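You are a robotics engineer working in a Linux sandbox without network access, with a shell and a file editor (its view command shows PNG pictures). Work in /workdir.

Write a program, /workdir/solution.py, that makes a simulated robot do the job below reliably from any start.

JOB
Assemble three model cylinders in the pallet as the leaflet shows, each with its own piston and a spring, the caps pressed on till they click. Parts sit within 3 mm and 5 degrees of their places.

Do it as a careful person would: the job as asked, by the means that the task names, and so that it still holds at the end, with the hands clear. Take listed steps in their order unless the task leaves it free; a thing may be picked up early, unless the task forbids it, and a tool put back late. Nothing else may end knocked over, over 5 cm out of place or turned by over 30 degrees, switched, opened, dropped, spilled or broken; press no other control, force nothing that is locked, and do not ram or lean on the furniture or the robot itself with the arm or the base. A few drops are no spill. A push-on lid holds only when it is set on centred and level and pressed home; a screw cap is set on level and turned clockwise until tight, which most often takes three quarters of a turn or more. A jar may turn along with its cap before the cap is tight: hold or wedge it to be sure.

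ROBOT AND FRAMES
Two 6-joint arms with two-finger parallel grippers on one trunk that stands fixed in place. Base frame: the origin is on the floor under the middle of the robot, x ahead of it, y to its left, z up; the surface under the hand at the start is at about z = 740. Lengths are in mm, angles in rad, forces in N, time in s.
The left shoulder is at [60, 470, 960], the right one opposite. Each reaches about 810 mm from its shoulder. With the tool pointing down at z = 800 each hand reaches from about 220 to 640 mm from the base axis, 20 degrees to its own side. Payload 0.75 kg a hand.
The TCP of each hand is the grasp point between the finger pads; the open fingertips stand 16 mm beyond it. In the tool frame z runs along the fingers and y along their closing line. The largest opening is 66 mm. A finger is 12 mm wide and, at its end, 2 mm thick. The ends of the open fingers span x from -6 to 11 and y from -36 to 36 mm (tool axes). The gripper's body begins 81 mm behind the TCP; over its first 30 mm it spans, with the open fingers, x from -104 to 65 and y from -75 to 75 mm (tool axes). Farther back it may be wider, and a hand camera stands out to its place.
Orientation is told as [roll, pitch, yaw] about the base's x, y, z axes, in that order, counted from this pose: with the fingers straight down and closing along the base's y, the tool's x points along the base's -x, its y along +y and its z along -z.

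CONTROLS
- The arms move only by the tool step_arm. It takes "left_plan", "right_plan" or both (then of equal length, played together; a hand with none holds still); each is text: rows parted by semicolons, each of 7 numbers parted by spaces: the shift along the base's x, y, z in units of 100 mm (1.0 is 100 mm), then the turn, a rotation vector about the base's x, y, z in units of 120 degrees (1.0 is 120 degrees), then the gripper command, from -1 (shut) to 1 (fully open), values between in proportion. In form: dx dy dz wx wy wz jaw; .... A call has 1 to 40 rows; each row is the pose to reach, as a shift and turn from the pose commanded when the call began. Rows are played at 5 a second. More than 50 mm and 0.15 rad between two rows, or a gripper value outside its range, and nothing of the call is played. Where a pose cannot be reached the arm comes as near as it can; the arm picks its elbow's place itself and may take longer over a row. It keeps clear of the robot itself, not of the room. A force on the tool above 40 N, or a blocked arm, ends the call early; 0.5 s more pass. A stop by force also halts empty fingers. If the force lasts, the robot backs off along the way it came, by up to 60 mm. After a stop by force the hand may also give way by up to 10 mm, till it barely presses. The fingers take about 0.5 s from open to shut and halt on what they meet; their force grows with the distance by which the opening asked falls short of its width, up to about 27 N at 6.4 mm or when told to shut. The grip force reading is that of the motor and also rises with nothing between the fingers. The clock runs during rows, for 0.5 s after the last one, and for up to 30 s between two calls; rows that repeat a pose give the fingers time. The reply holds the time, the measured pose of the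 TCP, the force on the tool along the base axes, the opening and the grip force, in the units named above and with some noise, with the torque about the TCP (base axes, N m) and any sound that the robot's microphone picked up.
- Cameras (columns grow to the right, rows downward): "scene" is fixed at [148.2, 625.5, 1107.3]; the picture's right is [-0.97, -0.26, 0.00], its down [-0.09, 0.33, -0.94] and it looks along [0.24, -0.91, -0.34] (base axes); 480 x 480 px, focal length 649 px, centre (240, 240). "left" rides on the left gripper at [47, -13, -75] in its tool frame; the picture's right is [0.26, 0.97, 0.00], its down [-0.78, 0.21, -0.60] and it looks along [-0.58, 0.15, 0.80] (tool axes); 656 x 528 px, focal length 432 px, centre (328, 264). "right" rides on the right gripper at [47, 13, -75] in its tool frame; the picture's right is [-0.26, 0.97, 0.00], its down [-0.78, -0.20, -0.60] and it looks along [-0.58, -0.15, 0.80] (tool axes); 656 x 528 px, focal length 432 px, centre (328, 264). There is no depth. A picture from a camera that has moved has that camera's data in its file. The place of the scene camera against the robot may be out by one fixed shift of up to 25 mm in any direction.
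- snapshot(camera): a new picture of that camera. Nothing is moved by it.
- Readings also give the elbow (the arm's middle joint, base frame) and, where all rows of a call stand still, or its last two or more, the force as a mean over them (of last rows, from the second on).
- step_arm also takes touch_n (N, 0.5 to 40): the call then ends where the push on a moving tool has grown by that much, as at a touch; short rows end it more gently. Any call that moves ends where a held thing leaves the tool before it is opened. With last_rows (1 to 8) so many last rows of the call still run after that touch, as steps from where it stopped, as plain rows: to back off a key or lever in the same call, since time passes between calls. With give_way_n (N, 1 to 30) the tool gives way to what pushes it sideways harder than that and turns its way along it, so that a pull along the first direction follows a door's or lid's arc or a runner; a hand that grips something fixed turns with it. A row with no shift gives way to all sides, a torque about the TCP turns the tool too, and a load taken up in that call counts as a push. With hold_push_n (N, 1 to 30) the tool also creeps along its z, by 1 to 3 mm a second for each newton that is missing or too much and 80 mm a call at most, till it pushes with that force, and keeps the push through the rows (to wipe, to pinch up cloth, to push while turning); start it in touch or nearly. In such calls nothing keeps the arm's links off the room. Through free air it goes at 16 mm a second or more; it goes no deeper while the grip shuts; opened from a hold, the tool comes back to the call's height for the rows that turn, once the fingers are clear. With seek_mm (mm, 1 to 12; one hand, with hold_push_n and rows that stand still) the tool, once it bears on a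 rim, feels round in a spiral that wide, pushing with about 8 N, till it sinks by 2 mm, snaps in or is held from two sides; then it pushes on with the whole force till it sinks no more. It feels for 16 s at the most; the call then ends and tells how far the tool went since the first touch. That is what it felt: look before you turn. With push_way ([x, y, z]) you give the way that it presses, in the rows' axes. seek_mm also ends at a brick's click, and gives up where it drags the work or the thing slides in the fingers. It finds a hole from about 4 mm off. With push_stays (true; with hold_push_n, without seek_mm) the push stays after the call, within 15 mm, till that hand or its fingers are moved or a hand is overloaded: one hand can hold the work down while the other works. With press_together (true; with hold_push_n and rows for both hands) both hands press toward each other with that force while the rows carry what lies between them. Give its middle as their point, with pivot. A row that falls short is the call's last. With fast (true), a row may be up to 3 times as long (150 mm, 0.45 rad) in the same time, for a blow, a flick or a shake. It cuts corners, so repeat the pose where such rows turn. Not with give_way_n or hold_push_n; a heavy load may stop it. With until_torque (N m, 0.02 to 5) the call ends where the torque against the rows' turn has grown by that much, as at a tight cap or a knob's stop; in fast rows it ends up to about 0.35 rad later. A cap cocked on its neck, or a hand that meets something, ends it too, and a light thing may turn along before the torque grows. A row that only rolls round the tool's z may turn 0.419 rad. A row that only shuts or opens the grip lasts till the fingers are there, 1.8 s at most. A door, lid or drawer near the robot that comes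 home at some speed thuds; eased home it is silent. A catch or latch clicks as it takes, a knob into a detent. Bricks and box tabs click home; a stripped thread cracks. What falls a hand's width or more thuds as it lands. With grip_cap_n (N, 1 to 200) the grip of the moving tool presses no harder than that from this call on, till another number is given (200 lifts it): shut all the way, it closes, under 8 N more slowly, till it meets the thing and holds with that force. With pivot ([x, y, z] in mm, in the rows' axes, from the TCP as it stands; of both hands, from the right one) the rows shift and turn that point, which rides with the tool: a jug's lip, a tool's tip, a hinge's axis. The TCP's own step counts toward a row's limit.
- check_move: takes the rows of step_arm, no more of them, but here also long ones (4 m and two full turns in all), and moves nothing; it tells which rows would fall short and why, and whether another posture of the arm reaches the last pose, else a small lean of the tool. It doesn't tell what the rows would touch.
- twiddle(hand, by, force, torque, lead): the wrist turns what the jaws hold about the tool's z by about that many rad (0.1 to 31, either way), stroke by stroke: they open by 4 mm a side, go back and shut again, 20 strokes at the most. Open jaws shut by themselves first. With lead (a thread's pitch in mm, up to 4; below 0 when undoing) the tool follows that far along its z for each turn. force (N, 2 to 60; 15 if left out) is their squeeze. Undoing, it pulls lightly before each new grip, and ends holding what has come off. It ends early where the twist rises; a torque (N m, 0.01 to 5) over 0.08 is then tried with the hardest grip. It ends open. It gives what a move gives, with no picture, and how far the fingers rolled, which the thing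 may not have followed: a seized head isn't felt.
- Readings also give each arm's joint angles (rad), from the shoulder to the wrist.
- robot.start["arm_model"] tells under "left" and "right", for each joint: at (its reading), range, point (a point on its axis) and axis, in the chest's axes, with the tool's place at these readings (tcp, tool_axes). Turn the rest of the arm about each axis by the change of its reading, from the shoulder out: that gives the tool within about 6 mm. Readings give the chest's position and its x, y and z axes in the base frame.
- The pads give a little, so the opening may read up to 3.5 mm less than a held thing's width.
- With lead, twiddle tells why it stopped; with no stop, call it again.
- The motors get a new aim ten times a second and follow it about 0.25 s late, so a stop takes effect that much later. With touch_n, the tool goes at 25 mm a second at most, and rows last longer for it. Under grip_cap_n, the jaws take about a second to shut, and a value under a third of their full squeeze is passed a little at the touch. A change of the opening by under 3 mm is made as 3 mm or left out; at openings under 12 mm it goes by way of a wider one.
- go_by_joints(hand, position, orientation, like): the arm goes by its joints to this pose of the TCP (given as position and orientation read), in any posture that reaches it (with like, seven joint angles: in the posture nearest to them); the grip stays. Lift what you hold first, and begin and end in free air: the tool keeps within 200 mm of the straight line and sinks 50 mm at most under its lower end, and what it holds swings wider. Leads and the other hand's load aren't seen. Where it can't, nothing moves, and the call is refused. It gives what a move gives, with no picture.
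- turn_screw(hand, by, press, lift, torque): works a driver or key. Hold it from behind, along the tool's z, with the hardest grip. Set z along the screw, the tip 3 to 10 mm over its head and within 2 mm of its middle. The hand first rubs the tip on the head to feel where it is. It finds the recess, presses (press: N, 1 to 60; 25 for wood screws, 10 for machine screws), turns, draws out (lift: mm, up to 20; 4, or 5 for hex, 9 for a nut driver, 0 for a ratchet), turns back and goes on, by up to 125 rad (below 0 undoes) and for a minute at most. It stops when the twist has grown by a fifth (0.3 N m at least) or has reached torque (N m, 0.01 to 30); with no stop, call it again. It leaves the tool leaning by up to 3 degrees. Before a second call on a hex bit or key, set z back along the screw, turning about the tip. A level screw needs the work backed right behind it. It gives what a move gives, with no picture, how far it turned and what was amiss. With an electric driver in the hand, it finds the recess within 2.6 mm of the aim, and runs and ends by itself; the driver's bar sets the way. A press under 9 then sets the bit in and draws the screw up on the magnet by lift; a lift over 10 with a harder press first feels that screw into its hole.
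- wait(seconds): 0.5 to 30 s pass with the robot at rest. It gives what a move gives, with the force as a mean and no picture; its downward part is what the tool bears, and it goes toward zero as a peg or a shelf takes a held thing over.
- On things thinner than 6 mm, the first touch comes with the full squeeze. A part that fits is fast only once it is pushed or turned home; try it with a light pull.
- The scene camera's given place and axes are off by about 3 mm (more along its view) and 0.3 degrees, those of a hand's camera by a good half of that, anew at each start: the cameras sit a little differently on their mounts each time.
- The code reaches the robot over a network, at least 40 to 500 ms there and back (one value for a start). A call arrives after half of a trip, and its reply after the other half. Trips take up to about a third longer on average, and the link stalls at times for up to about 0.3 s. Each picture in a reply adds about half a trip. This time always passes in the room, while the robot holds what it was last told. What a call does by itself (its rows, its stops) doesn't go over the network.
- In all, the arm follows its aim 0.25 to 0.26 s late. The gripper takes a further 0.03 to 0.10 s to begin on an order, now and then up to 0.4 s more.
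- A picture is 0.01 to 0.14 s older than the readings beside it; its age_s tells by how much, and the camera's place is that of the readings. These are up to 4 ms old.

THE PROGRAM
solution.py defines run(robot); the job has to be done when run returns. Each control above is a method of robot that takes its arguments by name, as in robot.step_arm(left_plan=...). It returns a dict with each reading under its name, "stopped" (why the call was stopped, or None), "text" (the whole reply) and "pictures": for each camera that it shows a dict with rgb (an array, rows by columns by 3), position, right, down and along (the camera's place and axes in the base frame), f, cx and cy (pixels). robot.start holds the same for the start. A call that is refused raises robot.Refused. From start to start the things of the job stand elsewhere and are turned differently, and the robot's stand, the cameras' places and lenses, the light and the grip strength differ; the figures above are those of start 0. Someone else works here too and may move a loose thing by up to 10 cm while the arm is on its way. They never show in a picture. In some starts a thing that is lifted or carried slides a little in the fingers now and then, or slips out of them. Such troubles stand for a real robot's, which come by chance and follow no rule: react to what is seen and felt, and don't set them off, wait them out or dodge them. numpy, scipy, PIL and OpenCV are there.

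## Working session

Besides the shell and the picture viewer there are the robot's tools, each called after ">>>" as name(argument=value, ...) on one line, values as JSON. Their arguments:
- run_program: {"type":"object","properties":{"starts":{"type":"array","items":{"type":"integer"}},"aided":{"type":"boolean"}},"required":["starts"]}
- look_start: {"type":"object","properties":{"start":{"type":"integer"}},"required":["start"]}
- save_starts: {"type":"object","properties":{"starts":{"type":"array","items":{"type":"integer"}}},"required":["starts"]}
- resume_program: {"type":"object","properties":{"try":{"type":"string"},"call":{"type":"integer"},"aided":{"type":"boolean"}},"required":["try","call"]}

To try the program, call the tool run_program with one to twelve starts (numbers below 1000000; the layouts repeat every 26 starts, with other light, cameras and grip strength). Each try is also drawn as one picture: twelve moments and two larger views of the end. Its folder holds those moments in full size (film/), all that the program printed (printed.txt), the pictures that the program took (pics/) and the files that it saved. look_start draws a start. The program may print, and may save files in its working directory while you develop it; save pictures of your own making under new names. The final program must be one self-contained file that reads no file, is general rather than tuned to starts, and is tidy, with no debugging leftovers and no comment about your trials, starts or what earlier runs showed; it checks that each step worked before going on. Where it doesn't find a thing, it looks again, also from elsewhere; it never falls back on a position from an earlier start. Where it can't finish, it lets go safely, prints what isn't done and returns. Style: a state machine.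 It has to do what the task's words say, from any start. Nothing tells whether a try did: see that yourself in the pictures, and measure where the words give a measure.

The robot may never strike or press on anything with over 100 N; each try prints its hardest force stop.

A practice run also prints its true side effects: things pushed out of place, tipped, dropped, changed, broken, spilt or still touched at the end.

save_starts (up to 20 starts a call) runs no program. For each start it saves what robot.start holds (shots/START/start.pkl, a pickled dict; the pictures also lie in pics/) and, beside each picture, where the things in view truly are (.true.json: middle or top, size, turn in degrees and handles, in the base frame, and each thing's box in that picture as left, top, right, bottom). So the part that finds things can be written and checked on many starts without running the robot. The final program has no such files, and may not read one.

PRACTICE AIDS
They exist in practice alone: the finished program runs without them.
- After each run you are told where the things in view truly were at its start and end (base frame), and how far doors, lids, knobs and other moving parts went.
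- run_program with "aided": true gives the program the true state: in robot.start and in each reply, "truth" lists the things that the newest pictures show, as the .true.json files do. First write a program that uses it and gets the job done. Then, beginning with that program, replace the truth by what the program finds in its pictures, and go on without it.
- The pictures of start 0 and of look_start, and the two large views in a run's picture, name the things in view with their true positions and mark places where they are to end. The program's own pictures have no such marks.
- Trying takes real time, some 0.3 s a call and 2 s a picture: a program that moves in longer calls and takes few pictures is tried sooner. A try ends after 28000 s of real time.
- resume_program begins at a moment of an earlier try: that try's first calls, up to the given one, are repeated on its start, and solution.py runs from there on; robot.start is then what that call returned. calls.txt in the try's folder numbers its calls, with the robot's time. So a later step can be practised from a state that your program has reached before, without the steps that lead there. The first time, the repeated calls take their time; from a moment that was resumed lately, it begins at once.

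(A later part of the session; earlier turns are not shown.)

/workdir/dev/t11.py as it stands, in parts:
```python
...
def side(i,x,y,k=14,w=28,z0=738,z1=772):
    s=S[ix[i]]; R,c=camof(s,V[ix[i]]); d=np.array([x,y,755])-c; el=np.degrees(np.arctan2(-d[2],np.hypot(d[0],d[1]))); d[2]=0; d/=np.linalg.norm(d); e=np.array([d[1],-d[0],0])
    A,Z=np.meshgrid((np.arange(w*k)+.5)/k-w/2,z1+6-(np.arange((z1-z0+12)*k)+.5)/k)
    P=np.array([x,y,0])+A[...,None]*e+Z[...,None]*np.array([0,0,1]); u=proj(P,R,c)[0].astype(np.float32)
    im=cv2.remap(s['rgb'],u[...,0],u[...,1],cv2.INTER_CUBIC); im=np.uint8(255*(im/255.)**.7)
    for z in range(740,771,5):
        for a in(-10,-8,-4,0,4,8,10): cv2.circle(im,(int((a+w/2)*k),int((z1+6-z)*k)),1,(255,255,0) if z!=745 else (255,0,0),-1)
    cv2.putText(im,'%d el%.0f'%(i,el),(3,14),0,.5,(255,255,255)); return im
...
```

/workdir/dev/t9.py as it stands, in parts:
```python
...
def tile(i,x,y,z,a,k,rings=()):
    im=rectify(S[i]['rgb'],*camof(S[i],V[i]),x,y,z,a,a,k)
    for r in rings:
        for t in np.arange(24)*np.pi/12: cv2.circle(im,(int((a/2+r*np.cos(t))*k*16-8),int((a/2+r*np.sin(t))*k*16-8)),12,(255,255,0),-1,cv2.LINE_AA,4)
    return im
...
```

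View /tmp/v/a.png

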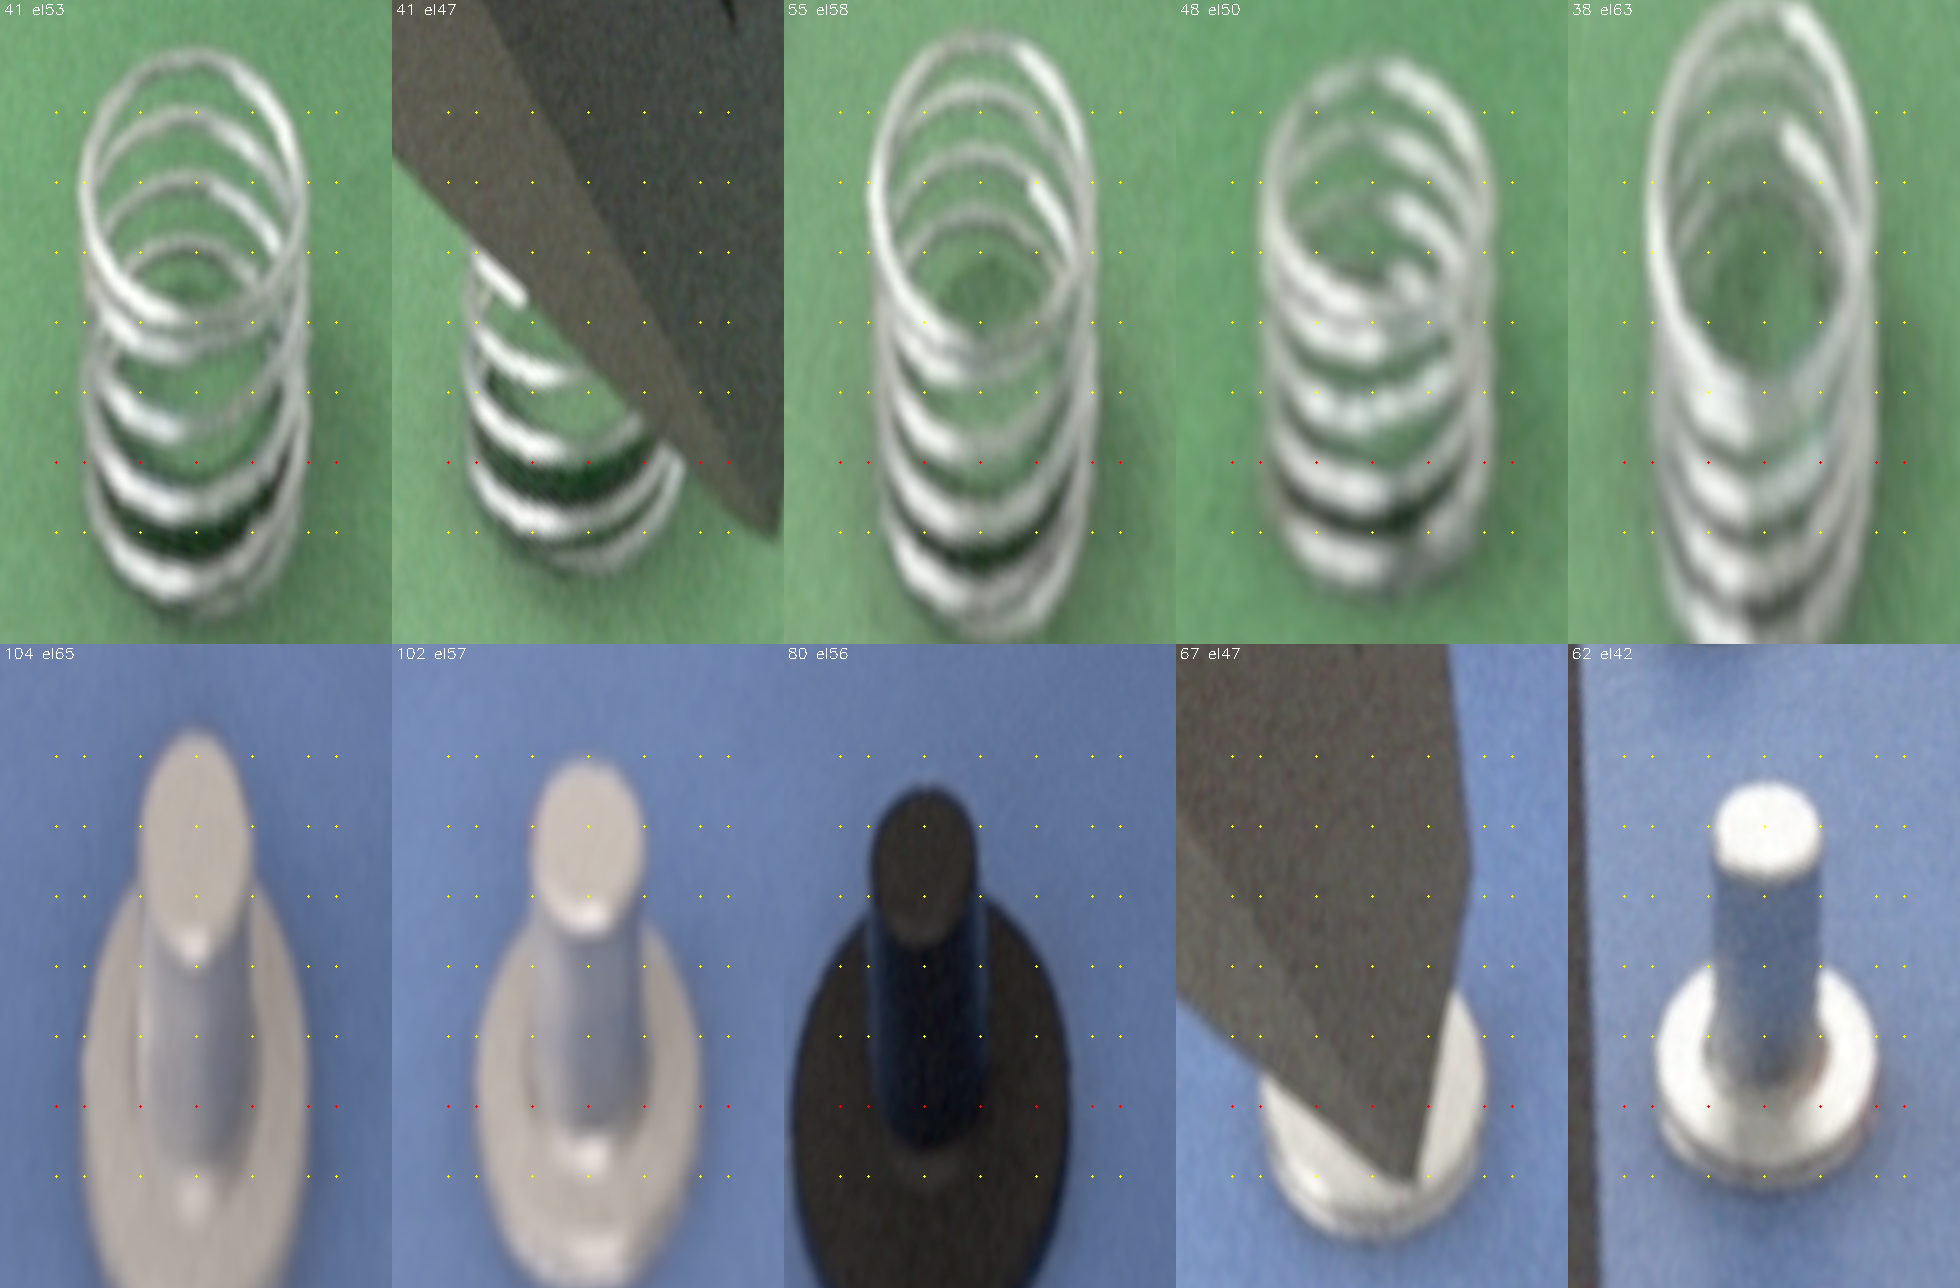

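```bash
mkdir -p /workdir/src; cd /workdir; cat > src/a_geom.py <<'E'
"""Assembles three model cylinders (body, piston, spring, cap) in the pallet.

The arms' readings are some degrees off and their joints stick, so:
  * every hand picture is fitted to the known outlines of the things in view, and a
    Kalman filter learns from that both where the things are and how the arms err;
  * every fine move ends in a fading shake of the joints, which frees them of friction.
Lengths are in mm, angles in rad unless a name or comment says otherwise.
"""
import cv2
import numpy as np
from scipy.optimize import least_squares
from scipy.spatial.transform import Rotation

TABLE = 740.0
UP = np.array([0.0, 0.0, 1.0])
TOOL_DOWN = np.diag([-1.0, 1.0, -1.0])
SIDES = ("left", "right")


# ---------------------------------------------------------------- rigid motions

def turn(vector):
    return cv2.Rodrigues(np.asarray(vector, float))[0]


def turn_between(first, second):
    return Rotation.from_matrix(second[:3, :3] @ first[:3, :3].T).as_rotvec()


def frame(position=(0, 0, 0), axes=np.eye(3)):
    pose = np.eye(4)
    pose[:3, :3], pose[:3, 3] = axes, position
    return pose


def squared(axes):
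    u, _, v = np.linalg.svd(axes)
    return u @ v


def carry(pose, points):
    return np.asarray(points, float) @ pose[:3, :3].T + pose[:3, 3]


def carry_back(pose, points):
    return (np.asarray(points, float) - pose[:3, 3]) @ pose[:3, :3]


def nudged(pose, twist):
    """The pose shifted by twist[:3] and turned about its own origin by twist[3:]."""
    return frame(pose[:3, 3] + twist[:3], turn(twist[3:]) @ pose[:3, :3])


def shifted(pose, shift):
    return frame(pose[:3, 3] + shift, pose[:3, :3])


def twist_between(first, second):
    return np.r_[second[:3, 3] - first[:3, 3], turn_between(first, second)]


def lever(offset):
    """Restates a twist for a point that lies at this offset."""
    matrix = np.eye(6)
    matrix[:3, 3:] = np.cross(np.eye(3), offset).T
    return matrix


def both(axes):
    return np.kron(np.eye(2), axes)


def unit(vectors):
    return vectors / (np.linalg.norm(vectors, axis=-1, keepdims=True) + 1e-12)


def slant(pose):
    """Degrees between a pose's z and the vertical."""
    return float(np.degrees(np.arccos(np.clip(pose[2, 2], -1, 1))))


# ---------------------------------------------------------------- shapes
# A shape gives its outline as seen from an eye (points, tangents and weights, in its own
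# frame, which stands on the middle of its foot), its solid, and points on its top face.

def ring(radius, z, step, weight=1.0, centre=(0, 0)):
    count = int(np.clip(2 * np.pi * radius / step, 10, 72))
    angle = np.arange(count) * 2 * np.pi / count
    cos, sin = np.cos(angle), np.sin(angle)
    return np.c_[centre[0] + radius * cos, centre[1] + radius * sin, np.full(count, z),
                 -sin, cos, np.zeros(count), np.full(count, weight)]


def line(start, end, step, weight=1.0):
    start, end = np.array(start, float), np.array(end, float)
    count = int(np.clip(np.linalg.norm(end - start) / step, 2, 40))
    part = (np.arange(count)[:, None] + 0.5) / count
    return np.c_[start + (end - start) * part, np.tile(unit(end - start), (count, 1)),
                 np.full(count, weight)]


def flanks(radius, low, high, eye, step, weight=1.0):
    bearing = np.arctan2(eye[1], eye[0])
    spread = np.arccos(min(1.0, radius / max(np.hypot(eye[0], eye[1]), 1e-6)))
    feet = [(radius * np.cos(a), radius * np.sin(a)) for a in (bearing - spread, bearing + spread)]
    return np.vstack([line((*foot, low), (*foot, high), step, weight) for foot in feet])


def rectangle(half_x, half_y, z, step, weight=1.0, centre=(0, 0)):
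    corners = [(centre[0] + a * half_x, centre[1] + b * half_y, z)
               for a, b in ((-1, -1), (1, -1), (1, 1), (-1, 1), (-1, -1))]
    return np.vstack([line(a, b, step, weight) for a, b in zip(corners, corners[1:])])


def facing(curve, eye):
    """Which points of an anticlockwise level curve have their outer side toward the eye."""
    outward = np.c_[curve[:, 4], -curve[:, 3]]
    return ((eye[:2] - curve[:, :2]) * outward).sum(1) > 0


class Round:
    """A turned part: rings (radius, z, weight) and tubes (inner, outer, low, high)."""
    yaws = (0.0,)

    def __init__(self, kind, colour, rings, tubes, face, bore=0.0):
        self.kind, self.colour, self.rings, self.tubes, self.bore = kind, colour, rings, tubes, bore
        self.radius = max(tube[1] for tube in tubes)
        self.height = max(tube[3] for tube in tubes)
        self.reach = np.hypot(self.radius, self.height)
        self.face = np.vstack([ring(r, z, r / 2.5)[:, :3] for r, z in face])

    def outline(self, eye, step):
        curves = [ring(r, z, step, weight) for r, z, weight in self.rings]
        return curves + [flanks(outer, low + 0.5, high - 0.5, eye, step)
                         for _, outer, low, high in self.tubes if high - low > 8]

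    def solid(self, points, margin):
        radius, z = np.hypot(points[..., 0], points[..., 1]), points[..., 2]
        inside = np.zeros(z.shape, bool)
        for inner, outer, low, high in self.tubes:
            inside |= ((radius >= (inner - margin if inner else 0)) & (radius < outer + margin)
                       & (z > low - margin) & (z < high + margin))
        return inside


class Spring(Round):
    """Only the outermost edges of the wire are used, so the coils' turn doesn't matter."""
    COIL, WIRE = 7.3, 0.6

    def __init__(self):
        super().__init__("spring", "wire", [], [(6.7, 7.9, 0, 20)], [(self.COIL, 19.4)])

    def outline(self, eye, step):
        curves = [flanks(self.radius, 2, 18, eye, step, 0.7)]
        for z, near in ((self.WIRE, True), (self.height - self.WIRE, False)):
            wire = ring(self.COIL, z, step / 1.5)
            across = unit(np.cross(wire[:, 3:6], eye - wire[:, :3]))
            across *= np.sign((across[:, :2] * wire[:, :2]).sum(1))[:, None]
            outer, inner = wire.copy(), wire.copy()
            outer[:, :3] += self.WIRE * across
            inner[:, :3] -= self.WIRE * across
            toward = facing(wire, eye)
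            curves += [outer[toward]] if near else [outer[~toward], inner]
        return curves

    def solid(self, points, margin):
        return super().solid(points, margin) & (margin > 0)


class Tray:
    kind, half, height, floor, reach = "tray", (74.7, 92.2), 12.0, 5.0, 120.0
    yaws = np.radians(np.arange(-30, 31, 3))

    def __init__(self, colour):
        self.colour = colour
        self.face = rectangle(self.half[0] - 9, self.half[1] - 9, self.floor, 14)[:, :3]

    def outline(self, eye, step):
        rim = rectangle(*self.half, self.height, 1.5 * step)
        near = facing(rim, eye)
        foot = rim[near] * [1, 1, 0, 1, 1, 1, 0.3]
        return [rim[~near], foot]

    def solid(self, points, margin):
        x, y, z = np.abs(points[..., 0]), np.abs(points[..., 1]), points[..., 2]
        beyond = np.maximum(x - self.half[0], y - self.half[1])
        return (beyond < margin) & (beyond > -3) & (z < self.height + margin)


class Pallet:
    kind, colour, half, height, reach = "pallet", None, (50.0, 112.0), 24.0, 125.0
    block, base, floor = (36.0, 100.0), 10.0, 16.0
    pockets, mark_x = (64.0, 0.0, -64.0), -43.0
    yaws = np.radians(np.arange(-21, 22, 3))
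    face = np.zeros((0, 3))

    def outline(self, eye, step):
        curves = [rectangle(*self.block, self.height, 1.5 * step, 0.7),
                  rectangle(*self.half, self.base, 1.5 * step, 0.5)]
        mouths = np.vstack([ring(21.45, self.height, step, 1, (0, y)) for y in self.pockets])
        throats = np.vstack([ring(20.4, self.height - 1, step, 0.7, (0, y)) for y in self.pockets])
        marks = np.vstack([rectangle(4, 15, self.base + 0.3, step, 1, (self.mark_x, y))
                           for y in self.pockets])
        return curves + [mouths, throats[~facing(throats, eye)], marks]

    def solid(self, points, margin):
        margin = min(margin, 0.0)
        x, y, z = np.abs(points[..., 0]), np.abs(points[..., 1]), points[..., 2]
        pocket = np.hypot(x, np.minimum(y, np.abs(y - self.pockets[0]))) < 20.9 - margin
        return ((x < self.block[0] + margin) & (y < self.block[1] + margin)
                & (z < self.height + margin) & ~(pocket & (z > self.floor)))


def body(colour, bore):
    return Round("body", colour,
                 [(19.9, 24.8, 1), (15.5, 25, 0.7), (bore + 0.1, 20.3, 0.7), (19.9, 0.2, 0.7)],
                 [(15.2, 20, 0, 25), (bore, 19, 0, 21), (0, 19, 0, 4)], [(17.7, 25)], bore)


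def piston(colour, radius):
    return Round("piston", colour,
                 [(3.9, 18.9, 1), (radius, 3.9, 0.7), (radius, 0.1, 1)],
                 [(0, radius, 0, 4), (0, 4, 3, 19)], [(2, 19), (radius - 1.5, 4)])


def cap():
    return Round("cap", "cyan", [(19.9, 8.9, 1), (4.2, 9, 0.7), (19.9, 4.1, 0.7)],
                 [(4.2, 20, 4, 9), (4.2, 15, 0, 5)], [(10, 9), (16, 9)])
E
cat > src/b_vision.py <<'E'


# ---------------------------------------------------------------- pictures

TIP = np.array([3.5, 0.0, 15.9])        # middle of the fingertips' ends, in the tool frame


def finger_edges(gap):
    """The fingers' outline in the tool frame; the last column tells the brighter side."""
    edges = []
    for sign in (1, -1):
        def at(x, out, z):
            return np.array([x, sign * (gap / 2 + out), z])
        edges += [line(at(7.0, 0, 15.9), at(0.0, 0, 15.9), 0.9, -sign),
                  line(at(-2.1, 0.2, 13.9), at(-16, 4.02, -25), 1.7, -sign),
                  line(at(8.8, 3.4, 13.7), at(14.75, 15.4, -15), 1.3, sign)]
    return np.vstack(edges)


class Picture:
    """One hand camera picture, with its edges and colours."""

    def __init__(self, shot):
        self.f, self.centre = shot["f"], np.array([shot["cx"], shot["cy"]]) - 0.5
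        self.rgb = cv2.GaussianBlur(np.asarray(shot["rgb"], np.float32), (0, 0), 0.7)
        self.size = np.array(self.rgb.shape[1::-1])
        self.tone = 12 * np.sqrt(self.rgb + 25)
        self.free = np.ones(self.rgb.shape[:2], np.float32)
        self.fields, self.tints = {}, {}

    def project(self, camera, points):
        local = carry_back(camera, points)
        depth = np.maximum(local[..., 2:], 1.0)
        return self.centre + self.f * local[..., :2] / depth, local[..., 2]

    def normals(self, camera, points, tangents):
        """Pixels, the curve's normals there, and pixels gained per mm of a point's shift."""
        pixels, depth = self.project(camera, points)
        along = unit(self.project(camera, points + 0.1 * tangents)[0] - pixels)
        normal = np.c_[along[:, 1], -along[:, 0]]
        pull = np.c_[normal * self.f, -((pixels - self.centre) * normal).sum(1)]
        return pixels, normal, pull / np.maximum(depth, 1.0)[:, None] @ camera[:3, :3].T

    def hide_fingers(self, mount, gap):
        hidden = np.zeros(self.rgb.shape[:2], np.uint8)
        corners = np.array([[8.4, 0, 16], [8.4, 2.5, 16], [13.5, 13, -9], [27, 24, -38],
                            [10, 60, -55], [-23, 6, -45], [-1.4, 0, 16]]) + [0, gap / 2, 0]
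        for sign in (1, -1):
            cv2.fillPoly(hidden, [np.int32(self.project(mount, corners * [1, sign, 1])[0])], 1)
        self.free = 1 - cv2.dilate(hidden, np.ones((7, 7), np.uint8)).astype(np.float32)
        self.free[:3] = self.free[-3:] = self.free[:, :3] = self.free[:, -3:] = 0

    def pick(self, image, pixels):
        whole = np.clip(np.rint(pixels), 0, self.size - 1).astype(np.int32)
        return image[whole[..., 1], whole[..., 0]]

    def field(self, blur):
        """Edge direction as a doubled angle, of length 1 on a clear edge, and the free area."""
        if blur not in self.fields:
            tone = cv2.GaussianBlur(self.tone, (0, 0), 0.5 + blur / 4)
            dx, dy = (cv2.Sobel(tone, -1, a, 1 - a) / 8 for a in (1, 0))
            xx, xy, yy = (dx * dx).sum(2), (dx * dy).sum(2), (dy * dy).sum(2)
            floor = 3.0 + 4 * np.median(xx + yy)
            field = np.dstack([xx - yy, 2 * xy]) * (self.free / (xx + yy + floor))[..., None]
            self.fields[blur] = np.dstack([cv2.GaussianBlur(field, (0, 0), blur), self.free])
        return self.fields[blur]

    def tint(self, colour):
        """1 where the picture has this colour."""
        if not self.tints:
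            red, green, blue = np.moveaxis(self.rgb + 4, 2, 0)
            top, low = self.rgb.max(2) + 4, self.rgb.min(2) + 4
            light = np.percentile(top[self.free > 0], 90)
            plain = low > 0.66 * top
            self.tints = {
                "red": (red > 1.7 * green) & (red > 1.6 * blue) & (green < 1.45 * blue) & (red > 60),
                "black": (top < 0.42 * light) & (top - low < 24),
                "silver": plain & (top > 0.42 * light),
                "wire": (low > 0.55 * top) & (top > 0.3 * light),
                "cyan": (blue > 1.45 * red) & (green > 1.25 * red) & (blue > 0.5 * light),
                "blue": (blue > 1.25 * red) & (blue > 1.15 * green),
                "green": (green > 1.2 * red) & (green > 1.2 * blue)}
        return self.tints[colour] * self.free

    def edges(self, pixels, normal, span, brighter=None):
        """Where the best edge within span pixels lies along each normal, and how strong it is."""
        steps = np.arange(-span - 1, span + 1.01, 0.5)
        path = pixels[:, None] + steps[None, :, None] * normal[:, None]
        along = np.c_[-normal[:, 1], normal[:, 0]][:, None]
        profile = 0
        for offset in (-1.5, 0, 1.5):
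            where = (path + offset * along).astype(np.float32)
            profile = profile + cv2.remap(self.rgb, where[..., 0], where[..., 1], cv2.INTER_LINEAR,
                                          borderMode=cv2.BORDER_REPLICATE) / 3
        slope = profile[:, 2:] - profile[:, :-2]
        if brighter is None:
            strength = np.linalg.norm(slope, axis=2)
        else:
            strength = np.maximum(0, slope.sum(2) * brighter[:, None]) / 1.7
        before, here, after, steps = strength[:, :-2], strength[:, 1:-1], strength[:, 2:], steps[2:-2]
        merit = ((here >= before) & (here > after)) * np.sqrt(here) * np.exp(-(steps / span) ** 2)
        best = np.arange(len(pixels)), merit.argmax(1)
        bend = np.minimum(before[best] - 2 * here[best] + after[best], -1e-6)
        offset = steps[best[1]] + np.clip(0.25 * (before[best] - after[best]) / bend, -0.3, 0.3)
        return pixels + offset[:, None] * normal, here[best] * (merit[best] > 0)

    def scores(self, camera, curve, face, colour, shifts, blur):
        """How well an outline (and the colour of a face) fits at each of some shifts."""
        middle = shifts.mean(0)
        normal = self.normals(camera, curve[:, :3] + middle, curve[:, 3:6])[1]
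        double = np.c_[normal[:, 0] ** 2 - normal[:, 1] ** 2, 2 * normal[:, 0] * normal[:, 1]]
        moved = (shifts @ camera[:3, :3]).astype(np.float32)[:, None]

        def pixels(points):
            local = carry_back(camera, points).astype(np.float32) + moved
            return self.centre + self.f * local[..., :2] / np.maximum(local[..., 2:], 1)

        found, weight = self.pick(self.field(blur), pixels(curve[:, :3])), curve[:, 6]
        seen = found[..., 2] @ weight
        score = (found[..., :2] * double).sum(2) @ weight / np.maximum(seen, 0.6 * weight.sum())
        if colour and len(face):
            spots = pixels(face)
            share = (self.pick(self.tint(colour), spots).sum(1)
                     / np.maximum(self.pick(self.free, spots).sum(1), 1))
            score = score * np.clip(share / 0.6, 0, 1)
        return score

    def fit_mount(self, given, gap):
        """The camera's true place on the hand, from the fingers' outline, or None."""
        edges = finger_edges(gap)
        twist, spread = np.zeros(6), np.array([3, 3, 4, 0.005, 0.005, 0.005])
        for span in (22, 12, 6, 3):
            pixels, normal, _ = self.normals(nudged(given, twist), edges[:, :3], edges[:, 3:6])
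            found, strength = self.edges(pixels, normal, span, edges[:, 6])

            def misfit(scaled):
                seen = self.project(nudged(given, scaled * spread), edges[:, :3])[0]
                return np.r_[((seen - found) * normal).sum(1)[strength > 6], scaled]
            result = least_squares(misfit, twist / spread, loss="soft_l1", f_scale=0.3)
            twist = result.x * spread
        return nudged(given, twist) if (np.abs(result.fun) < 0.6).sum() > 0.7 * len(edges) else None


# ---------------------------------------------------------------- what is known of the room

RESTING = np.array([30, 30, 0.1, 0.001, 0.001, 0.0])
SEEN = 0.3                              # least score of a thing that is where it is looked for


class Thing:
    """A part, tray or pallet. Its pose is kept in the frame of its holder, if it has one."""

    def __init__(self, name, shape, world):
        self.name, self.shape = name, shape
        self.local, self.holder = None, None
        self.slot = world.enrol(self, np.zeros(6))

    def correct(self, change):
        if self.local is not None:
            self.local = nudged(self.local, change)

    def pose(self):
        return self.local if self.holder is None else self.holder.pose() @ self.local

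    def place(self):
        return self.pose()[:3, 3]

    def sensitivity(self, size):
        """The thing's twist per unit of each of the filter's states."""
        matrix = np.zeros((6, size))
        if self.holder is None:
            matrix[:, self.slot] = np.eye(6)
            return matrix
        holder = self.holder.pose()
        matrix[:, self.slot] = both(holder[:3, :3])
        return matrix + lever(self.place() - holder[:3, 3]) @ self.holder.sensitivity(size)


class World:
    """A Kalman filter over the arms' errors and the things' poses."""

    def __init__(self):
        self.members, self.things = [], []
        self.cov = np.zeros((0, 0))

    def enrol(self, member, spread):
        first = len(self.cov)
        self.cov = np.pad(self.cov, (0, len(spread)))
        slot = np.arange(first, len(self.cov))
        self.cov[slot, slot] = np.square(spread)
        self.members.append(member)
        return slot

    def add(self, name, shape):
        self.things.append(Thing(name, shape, self))
        return self.things[-1]

    def known(self):
        return [thing for thing in self.things if thing.local is not None]

    def put(self, thing, local, spread, holder=None):
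        """Starts a thing's pose afresh."""
        thing.local, thing.holder = local, holder
        self.cov[thing.slot, :] = self.cov[:, thing.slot] = 0
        self.loosen(thing.slot, spread)

    def loosen(self, slot, spread):
        self.cov[slot, slot] += np.square(spread)

    def relative(self, thing, arm):
        """The thing's twist as the hand sees it, per unit of each state."""
        size = len(self.cov)
        return (thing.sensitivity(size)
                - lever(thing.place() - arm.pose()[:3, 3]) @ arm.sensitivity(size))

    def doubt(self, thing, arm):
        matrix = self.relative(thing, arm)
        return np.sqrt(np.maximum(np.diag(matrix @ self.cov @ matrix.T), 0))

    def outline(self, picture, camera, shape, pose, others=(), pixels_apart=7.0):
        """A shape's outline in its own frame, less what it or other things hide."""
        eye = carry_back(pose, camera[:3, 3])
        step = pixels_apart * np.linalg.norm(eye) / picture.f
        curve = np.vstack(shape.outline(eye, step))
        march = np.r_[0.9, 1.8, np.arange(3, 45, 2.0), np.arange(45, 120, 3.5)]
        rays = curve[:, None, :3] + march[:, None] * unit(eye - curve[:, None, :3])
        shown = ~shape.solid(rays[:, :24], -0.35).any(1)
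        rays = carry(pose, rays)
        for other in others:
            near = np.linalg.norm(rays[:, ::4] - other.place(), axis=2).min(1) < other.shape.reach + 8
            if near.any():
                shown[near] &= ~other.shape.solid(carry_back(other.pose(), rays[near]), 0.7).any(1)
        return curve[shown]

    def match(self, picture, camera, shape, pose, shifts, turns, blur, others=()):
        """The best of the pose's shifted and turned copies, and its score."""
        curve = self.outline(picture, camera, shape, shifted(pose, shifts.mean(0)), others, 9.0)
        best = (pose, 0.0)
        for vector in turns if len(curve) > 5 else ():
            trial = nudged(pose, np.r_[0, 0, 0, vector])
            placed = np.c_[carry(trial, curve[:, :3]), curve[:, 3:6] @ trial[:3, :3].T, curve[:, 6]]
            score = picture.scores(camera, placed, carry(trial, shape.face), shape.colour, shifts, blur)
            if score.max() > best[1]:
                best = (shifted(trial, shifts[score.argmax()]), float(score.max()))
        return best

    def in_view(self, picture, camera, shape, pose):
        """The share of a shape's outline that lies in the free part of the picture."""
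        curve = np.vstack(shape.outline(carry_back(pose, camera[:3, 3]), 4.0))
        pixels, depth = picture.project(camera, carry(pose, curve[:, :3]))
        return float(np.mean(picture.pick(picture.free, pixels) * (depth > 40) * (depth < 520)))

    def fit(self, picture, arm, guesses, span=4.0):
        """Takes in a picture. guesses maps each thing to use to its rough pose in it."""
        camera = arm.camera()
        curves, pixels = {}, {}
        for thing, guess in guesses.items():
            others = [other for other in self.known() if other is not thing]
            curve = self.outline(picture, camera, thing.shape, guess, others)
            where = picture.normals(camera, carry(guess, curve[:, :3]), curve[:, 3:6] @ guess[:3, :3].T)
            shown = picture.pick(picture.free, where[0]) > 0
            if shown.sum() > 5:
                curves[thing], pixels[thing] = curve[shown], (where[0][shown], where[1][shown])
        size = len(self.cov)
        total, agreed = np.zeros(size), {}
        weights = np.zeros((size, size))
        spans = [span * 0.7 ** k for k in range(8) if span * 0.7 ** k > 2.2] + [2.2, 2.0, 1.6]
        for stage, span in enumerate(spans if curves else ()):
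            found = {thing: picture.edges(*pixels[thing], span) for thing in curves}
            for again in range(3):
                weights, pull = np.zeros((size, size)), np.zeros(size)
                for thing, curve in curves.items():
                    pose, (edge, strength) = thing.pose(), found[thing]
                    points = carry(pose, curve[:, :3])
                    seen, normal, gain = picture.normals(arm.camera(), points, curve[:, 3:6] @ pose[:3, :3].T)
                    miss = ((edge - seen) * normal).sum(1)
                    doubtful = ((edge - pixels[thing][0]) * normal).sum(1) if stage + again == 0 else miss
                    weight = (curve[:, 6] * strength ** 2 / (strength ** 2 + 36)
                              / (1 + (3.5 * doubtful / span) ** 2) / 0.9 ** 2)
                    rows = np.c_[gain, np.cross(points - pose[:3, 3], gain)]
                    matrix = self.relative(thing, arm)
                    weights += matrix.T @ (rows.T @ (rows * weight[:, None])) @ matrix
                    pull += matrix.T @ (rows.T @ (weight * miss))
                    agreed[thing] = float(np.mean((np.abs(miss) < 0.9) & (strength > 3)))
                    if again == 2:
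                        pixels[thing] = (seen, normal)
                step = np.linalg.solve(np.eye(size) + self.cov @ weights,
                                       self.cov @ (pull + weights @ total)) - total
                for member in self.members:
                    member.correct(step[member.slot])
                total += step
        cov = np.linalg.solve(np.eye(size) + self.cov @ weights, self.cov)
        self.cov = (cov + cov.T) / 2
        return agreed
E
```

```text
(no output)
```

```bash
cd /workdir && ls -la . src dev runs && cat src/a_geom.py
```

```text
.:
total 40
drwxr-xr-x  8 agent agent 4096 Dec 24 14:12 .
drwxr-xr-x 22 root  root  4096 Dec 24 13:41 ..
drwxr-xr-x  2 agent agent 4096 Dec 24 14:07 dev
drwxr-xr-x  2 agent agent 4096 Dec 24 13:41 pics
drwxr-xr-x  7 agent agent 4096 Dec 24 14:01 runs
drwxr-xr-x 28 agent agent 4096 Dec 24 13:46 shots
-rw-r--r--  1 agent agent 4520 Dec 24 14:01 solution.py
drwxr-xr-x  2 agent agent 4096 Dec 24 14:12 src
drwxr-xr-x  3 agent agent 4096 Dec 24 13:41 start0

dev:
total 84
drwxr-xr-x 2 agent agent 4096 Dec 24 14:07 .
drwxr-xr-x 8 agent agent 4096 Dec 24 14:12 ..
-rw-r--r-- 1 agent agent 3381 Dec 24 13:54 base.py
-rw-r--r-- 1 agent agent 1429 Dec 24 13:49 e1.py
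-rw-r--r-- 1 agent agent 1686 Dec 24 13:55 e2.py
-rw-r--r-- 1 agent agent 1139 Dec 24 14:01 e3.py
-rw-r--r-- 1 agent agent 1163 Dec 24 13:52 kin.py
-rw-r--r-- 1 agent agent  747 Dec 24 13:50 mont.py
-rw-r--r-- 1 agent agent  955 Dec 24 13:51 t1.py
-rw-r--r-- 1 agent agent 1543 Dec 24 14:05 t10.py
-rw-r--r-- 1 agent agent 1027 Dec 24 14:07 t11.py
-rw-r--r-- 1 agent agent  432 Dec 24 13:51 t2.py
-rw-r--r-- 1 agent agent  739 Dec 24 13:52 t3.py
-rw-r--r-- 1 agent agent  163 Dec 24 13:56 t4.py
-rw-r--r-- 1 agent agent 1864 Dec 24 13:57 t5.py
-rw-r--r-- 1 agent agent 1428 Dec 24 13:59 t6.py
-rw-r--r-- 1 agent agent 2138 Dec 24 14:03 t7.py
-rw-r--r-- 1 agent agent 3150 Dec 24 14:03 t8.py
-rw-r--r-- 1 agent agent  720 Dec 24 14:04 t9.py
-rw-r--r-- 1 agent agent 5328 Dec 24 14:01 tk.py

runs:
total 28
drwxr-xr-x 7 agent agent 4096 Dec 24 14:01 .
drwxr-xr-x 8 agent agent 4096 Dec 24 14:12 ..
drwxr-xr-x 3 agent agent 4096 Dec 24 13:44 002_start1
drwxr-xr-x 4 agent agent 4096 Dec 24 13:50 004_start9
drwxr-xr-x 4 agent agent 4096 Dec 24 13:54 005_start9
drwxr-xr-x 4 agent agent 4096 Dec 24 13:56 006_start9
drwxr-xr-x 4 agent agent 4096 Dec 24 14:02 007_start9

src:
total 36
drwxr-xr-x 2 agent agent  4096 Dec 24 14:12 .
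drwxr-xr-x 8 agent agent  4096 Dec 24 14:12 ..
-rw-r--r-- 1 agent agent  8930 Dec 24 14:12 a_geom.py
-rw-r--r-- 1 agent agent 14901 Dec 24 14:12 b_vision.py
"""Assembles three model cylinders (body, piston, spring, cap) in the pallet.

The arms' readings are some degrees off and their joints stick, so:
  * every hand picture is fitted to the known outlines of the things in view, and a
    Kalman filter learns from that both where the things are and how the arms err;
  * every fine move ends in a fading shake of the joints, which frees them of friction.
Lengths are in mm, angles in rad unless a name or comment says otherwise.
"""
import cv2
import numpy as np
from scipy.optimize import least_squares
from scipy.spatial.transform import Rotation

TABLE = 740.0
UP = np.array([0.0, 0.0, 1.0])
TOOL_DOWN = np.diag([-1.0, 1.0, -1.0])
SIDES = ("left", "right")


# ---------------------------------------------------------------- rigid motions

def turn(vector):
    return cv2.Rodrigues(np.asarray(vector, float))[0]


def turn_between(first, second):
    return Rotation.from_matrix(second[:3, :3] @ first[:3, :3].T).as_rotvec()


def frame(position=(0, 0, 0), axes=np.eye(3)):
    pose = np.eye(4)
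    pose[:3, :3], pose[:3, 3] = axes, position
    return pose


def squared(axes):
    u, _, v = np.linalg.svd(axes)
    return u @ v


def carry(pose, points):
    return np.asarray(points, float) @ pose[:3, :3].T + pose[:3, 3]


def carry_back(pose, points):
    return (np.asarray(points, float) - pose[:3, 3]) @ pose[:3, :3]


def nudged(pose, twist):
    """The pose shifted by twist[:3] and turned about its own origin by twist[3:]."""
    return frame(pose[:3, 3] + twist[:3], turn(twist[3:]) @ pose[:3, :3])


def shifted(pose, shift):
    return frame(pose[:3, 3] + shift, pose[:3, :3])


def twist_between(first, second):
    return np.r_[second[:3, 3] - first[:3, 3], turn_between(first, second)]


def lever(offset):
    """Restates a twist for a point that lies at this offset."""
    matrix = np.eye(6)
    matrix[:3, 3:] = np.cross(np.eye(3), offset).T
    return matrix


def both(axes):
    return np.kron(np.eye(2), axes)


def unit(vectors):
    return vectors / (np.linalg.norm(vectors, axis=-1, keepdims=True) + 1e-12)


def slant(pose):
    """Degrees between a pose's z and the vertical."""
    return float(np.degrees(np.arccos(np.clip(pose[2, 2], -1, 1))))


# ---------------------------------------------------------------- shapes
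# A shape gives its outline as seen from an eye (points, tangents and weights, in its own
# frame, which stands on the middle of its foot), its solid, and points on its top face.

def ring(radius, z, step, weight=1.0, centre=(0, 0)):
    count = int(np.clip(2 * np.pi * radius / step, 10, 72))
    angle = np.arange(count) * 2 * np.pi / count
    cos, sin = np.cos(angle), np.sin(angle)
    return np.c_[centre[0] + radius * cos, centre[1] + radius * sin, np.full(count, z),
                 -sin, cos, np.zeros(count), np.full(count, weight)]


def line(start, end, step, weight=1.0):
    start, end = np.array(start, float), np.array(end, float)
    count = int(np.clip(np.linalg.norm(end - start) / step, 2, 40))
    part = (np.arange(count)[:, None] + 0.5) / count
    return np.c_[start + (end - start) * part, np.tile(unit(end - start), (count, 1)),
                 np.full(count, weight)]


def flanks(radius, low, high, eye, step, weight=1.0):
    bearing = np.arctan2(eye[1], eye[0])
    spread = np.arccos(min(1.0, radius / max(np.hypot(eye[0], eye[1]), 1e-6)))
    feet = [(radius * np.cos(a), radius * np.sin(a)) for a in (bearing - spread, bearing + spread)]
    return np.vstack([line((*foot, low), (*foot, high), step, weight) for foot in feet])


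def rectangle(half_x, half_y, z, step, weight=1.0, centre=(0, 0)):
    corners = [(centre[0] + a * half_x, centre[1] + b * half_y, z)
               for a, b in ((-1, -1), (1, -1), (1, 1), (-1, 1), (-1, -1))]
    return np.vstack([line(a, b, step, weight) for a, b in zip(corners, corners[1:])])


def facing(curve, eye):
    """Which points of an anticlockwise level curve have their outer side toward the eye."""
    outward = np.c_[curve[:, 4], -curve[:, 3]]
    return ((eye[:2] - curve[:, :2]) * outward).sum(1) > 0


class Round:
    """A turned part: rings (radius, z, weight) and tubes (inner, outer, low, high)."""
    yaws = (0.0,)

    def __init__(self, kind, colour, rings, tubes, face, bore=0.0):
        self.kind, self.colour, self.rings, self.tubes, self.bore = kind, colour, rings, tubes, bore
        self.radius = max(tube[1] for tube in tubes)
        self.height = max(tube[3] for tube in tubes)
        self.reach = np.hypot(self.radius, self.height)
        self.face = np.vstack([ring(r, z, r / 2.5)[:, :3] for r, z in face])

    def outline(self, eye, step):
        curves = [ring(r, z, step, weight) for r, z, weight in self.rings]
        return curves + [flanks(outer, low + 0.5, high - 0.5, eye, step)
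                         for _, outer, low, high in self.tubes if high - low > 8]

    def solid(self, points, margin):
        radius, z = np.hypot(points[..., 0], points[..., 1]), points[..., 2]
        inside = np.zeros(z.shape, bool)
        for inner, outer, low, high in self.tubes:
            inside |= ((radius >= (inner - margin if inner else 0)) & (radius < outer + margin)
                       & (z > low - margin) & (z < high + margin))
        return inside


class Spring(Round):
    """Only the outermost edges of the wire are used, so the coils' turn doesn't matter."""
    COIL, WIRE = 7.3, 0.6

    def __init__(self):
        super().__init__("spring", "wire", [], [(6.7, 7.9, 0, 20)], [(self.COIL, 19.4)])

    def outline(self, eye, step):
        curves = [flanks(self.radius, 2, 18, eye, step, 0.7)]
        for z, near in ((self.WIRE, True), (self.height - self.WIRE, False)):
            wire = ring(self.COIL, z, step / 1.5)
            across = unit(np.cross(wire[:, 3:6], eye - wire[:, :3]))
            across *= np.sign((across[:, :2] * wire[:, :2]).sum(1))[:, None]
            outer, inner = wire.copy(), wire.copy()
            outer[:, :3] += self.WIRE * across
            inner[:, :3] -= self.WIRE * across
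            toward = facing(wire, eye)
            curves += [outer[toward]] if near else [outer[~toward], inner]
        return curves

    def solid(self, points, margin):
        return super().solid(points, margin) & (margin > 0)


class Tray:
    kind, half, height, floor, reach = "tray", (74.7, 92.2), 12.0, 5.0, 120.0
    yaws = np.radians(np.arange(-30, 31, 3))

    def __init__(self, colour):
        self.colour = colour
        self.face = rectangle(self.half[0] - 9, self.half[1] - 9, self.floor, 14)[:, :3]

    def outline(self, eye, step):
        rim = rectangle(*self.half, self.height, 1.5 * step)
        near = facing(rim, eye)
        foot = rim[near] * [1, 1, 0, 1, 1, 1, 0.3]
        return [rim[~near], foot]

    def solid(self, points, margin):
        x, y, z = np.abs(points[..., 0]), np.abs(points[..., 1]), points[..., 2]
        beyond = np.maximum(x - self.half[0], y - self.half[1])
        return (beyond < margin) & (beyond > -3) & (z < self.height + margin)


class Pallet:
    kind, colour, half, height, reach = "pallet", None, (50.0, 112.0), 24.0, 125.0
    block, base, floor = (36.0, 100.0), 10.0, 16.0
    pockets, mark_x = (64.0, 0.0, -64.0), -43.0
    yaws = np.radians(np.arange(-21, 22, 3))
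    face = np.zeros((0, 3))

    def outline(self, eye, step):
        curves = [rectangle(*self.block, self.height, 1.5 * step, 0.7),
                  rectangle(*self.half, self.base, 1.5 * step, 0.5)]
        mouths = np.vstack([ring(21.45, self.height, step, 1, (0, y)) for y in self.pockets])
        throats = np.vstack([ring(20.4, self.height - 1, step, 0.7, (0, y)) for y in self.pockets])
        marks = np.vstack([rectangle(4, 15, self.base + 0.3, step, 1, (self.mark_x, y))
                           for y in self.pockets])
        return curves + [mouths, throats[~facing(throats, eye)], marks]

    def solid(self, points, margin):
        margin = min(margin, 0.0)
        x, y, z = np.abs(points[..., 0]), np.abs(points[..., 1]), points[..., 2]
        pocket = np.hypot(x, np.minimum(y, np.abs(y - self.pockets[0]))) < 20.9 - margin
        return ((x < self.block[0] + margin) & (y < self.block[1] + margin)
                & (z < self.height + margin) & ~(pocket & (z > self.floor)))


def body(colour, bore):
    return Round("body", colour,
                 [(19.9, 24.8, 1), (15.5, 25, 0.7), (bore + 0.1, 20.3, 0.7), (19.9, 0.2, 0.7)],
                 [(15.2, 20, 0, 25), (bore, 19, 0, 21), (0, 19, 0, 4)], [(17.7, 25)], bore)


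def piston(colour, radius):
    return Round("piston", colour,
                 [(3.9, 18.9, 1), (radius, 3.9, 0.7), (radius, 0.1, 1)],
                 [(0, radius, 0, 4), (0, 4, 3, 19)], [(2, 19), (radius - 1.5, 4)])


def cap():
    return Round("cap", "cyan", [(19.9, 8.9, 1), (4.2, 9, 0.7), (19.9, 4.1, 0.7)],
                 [(4.2, 20, 4, 9), (4.2, 15, 0, 5)], [(10, 9), (16, 9)])
```

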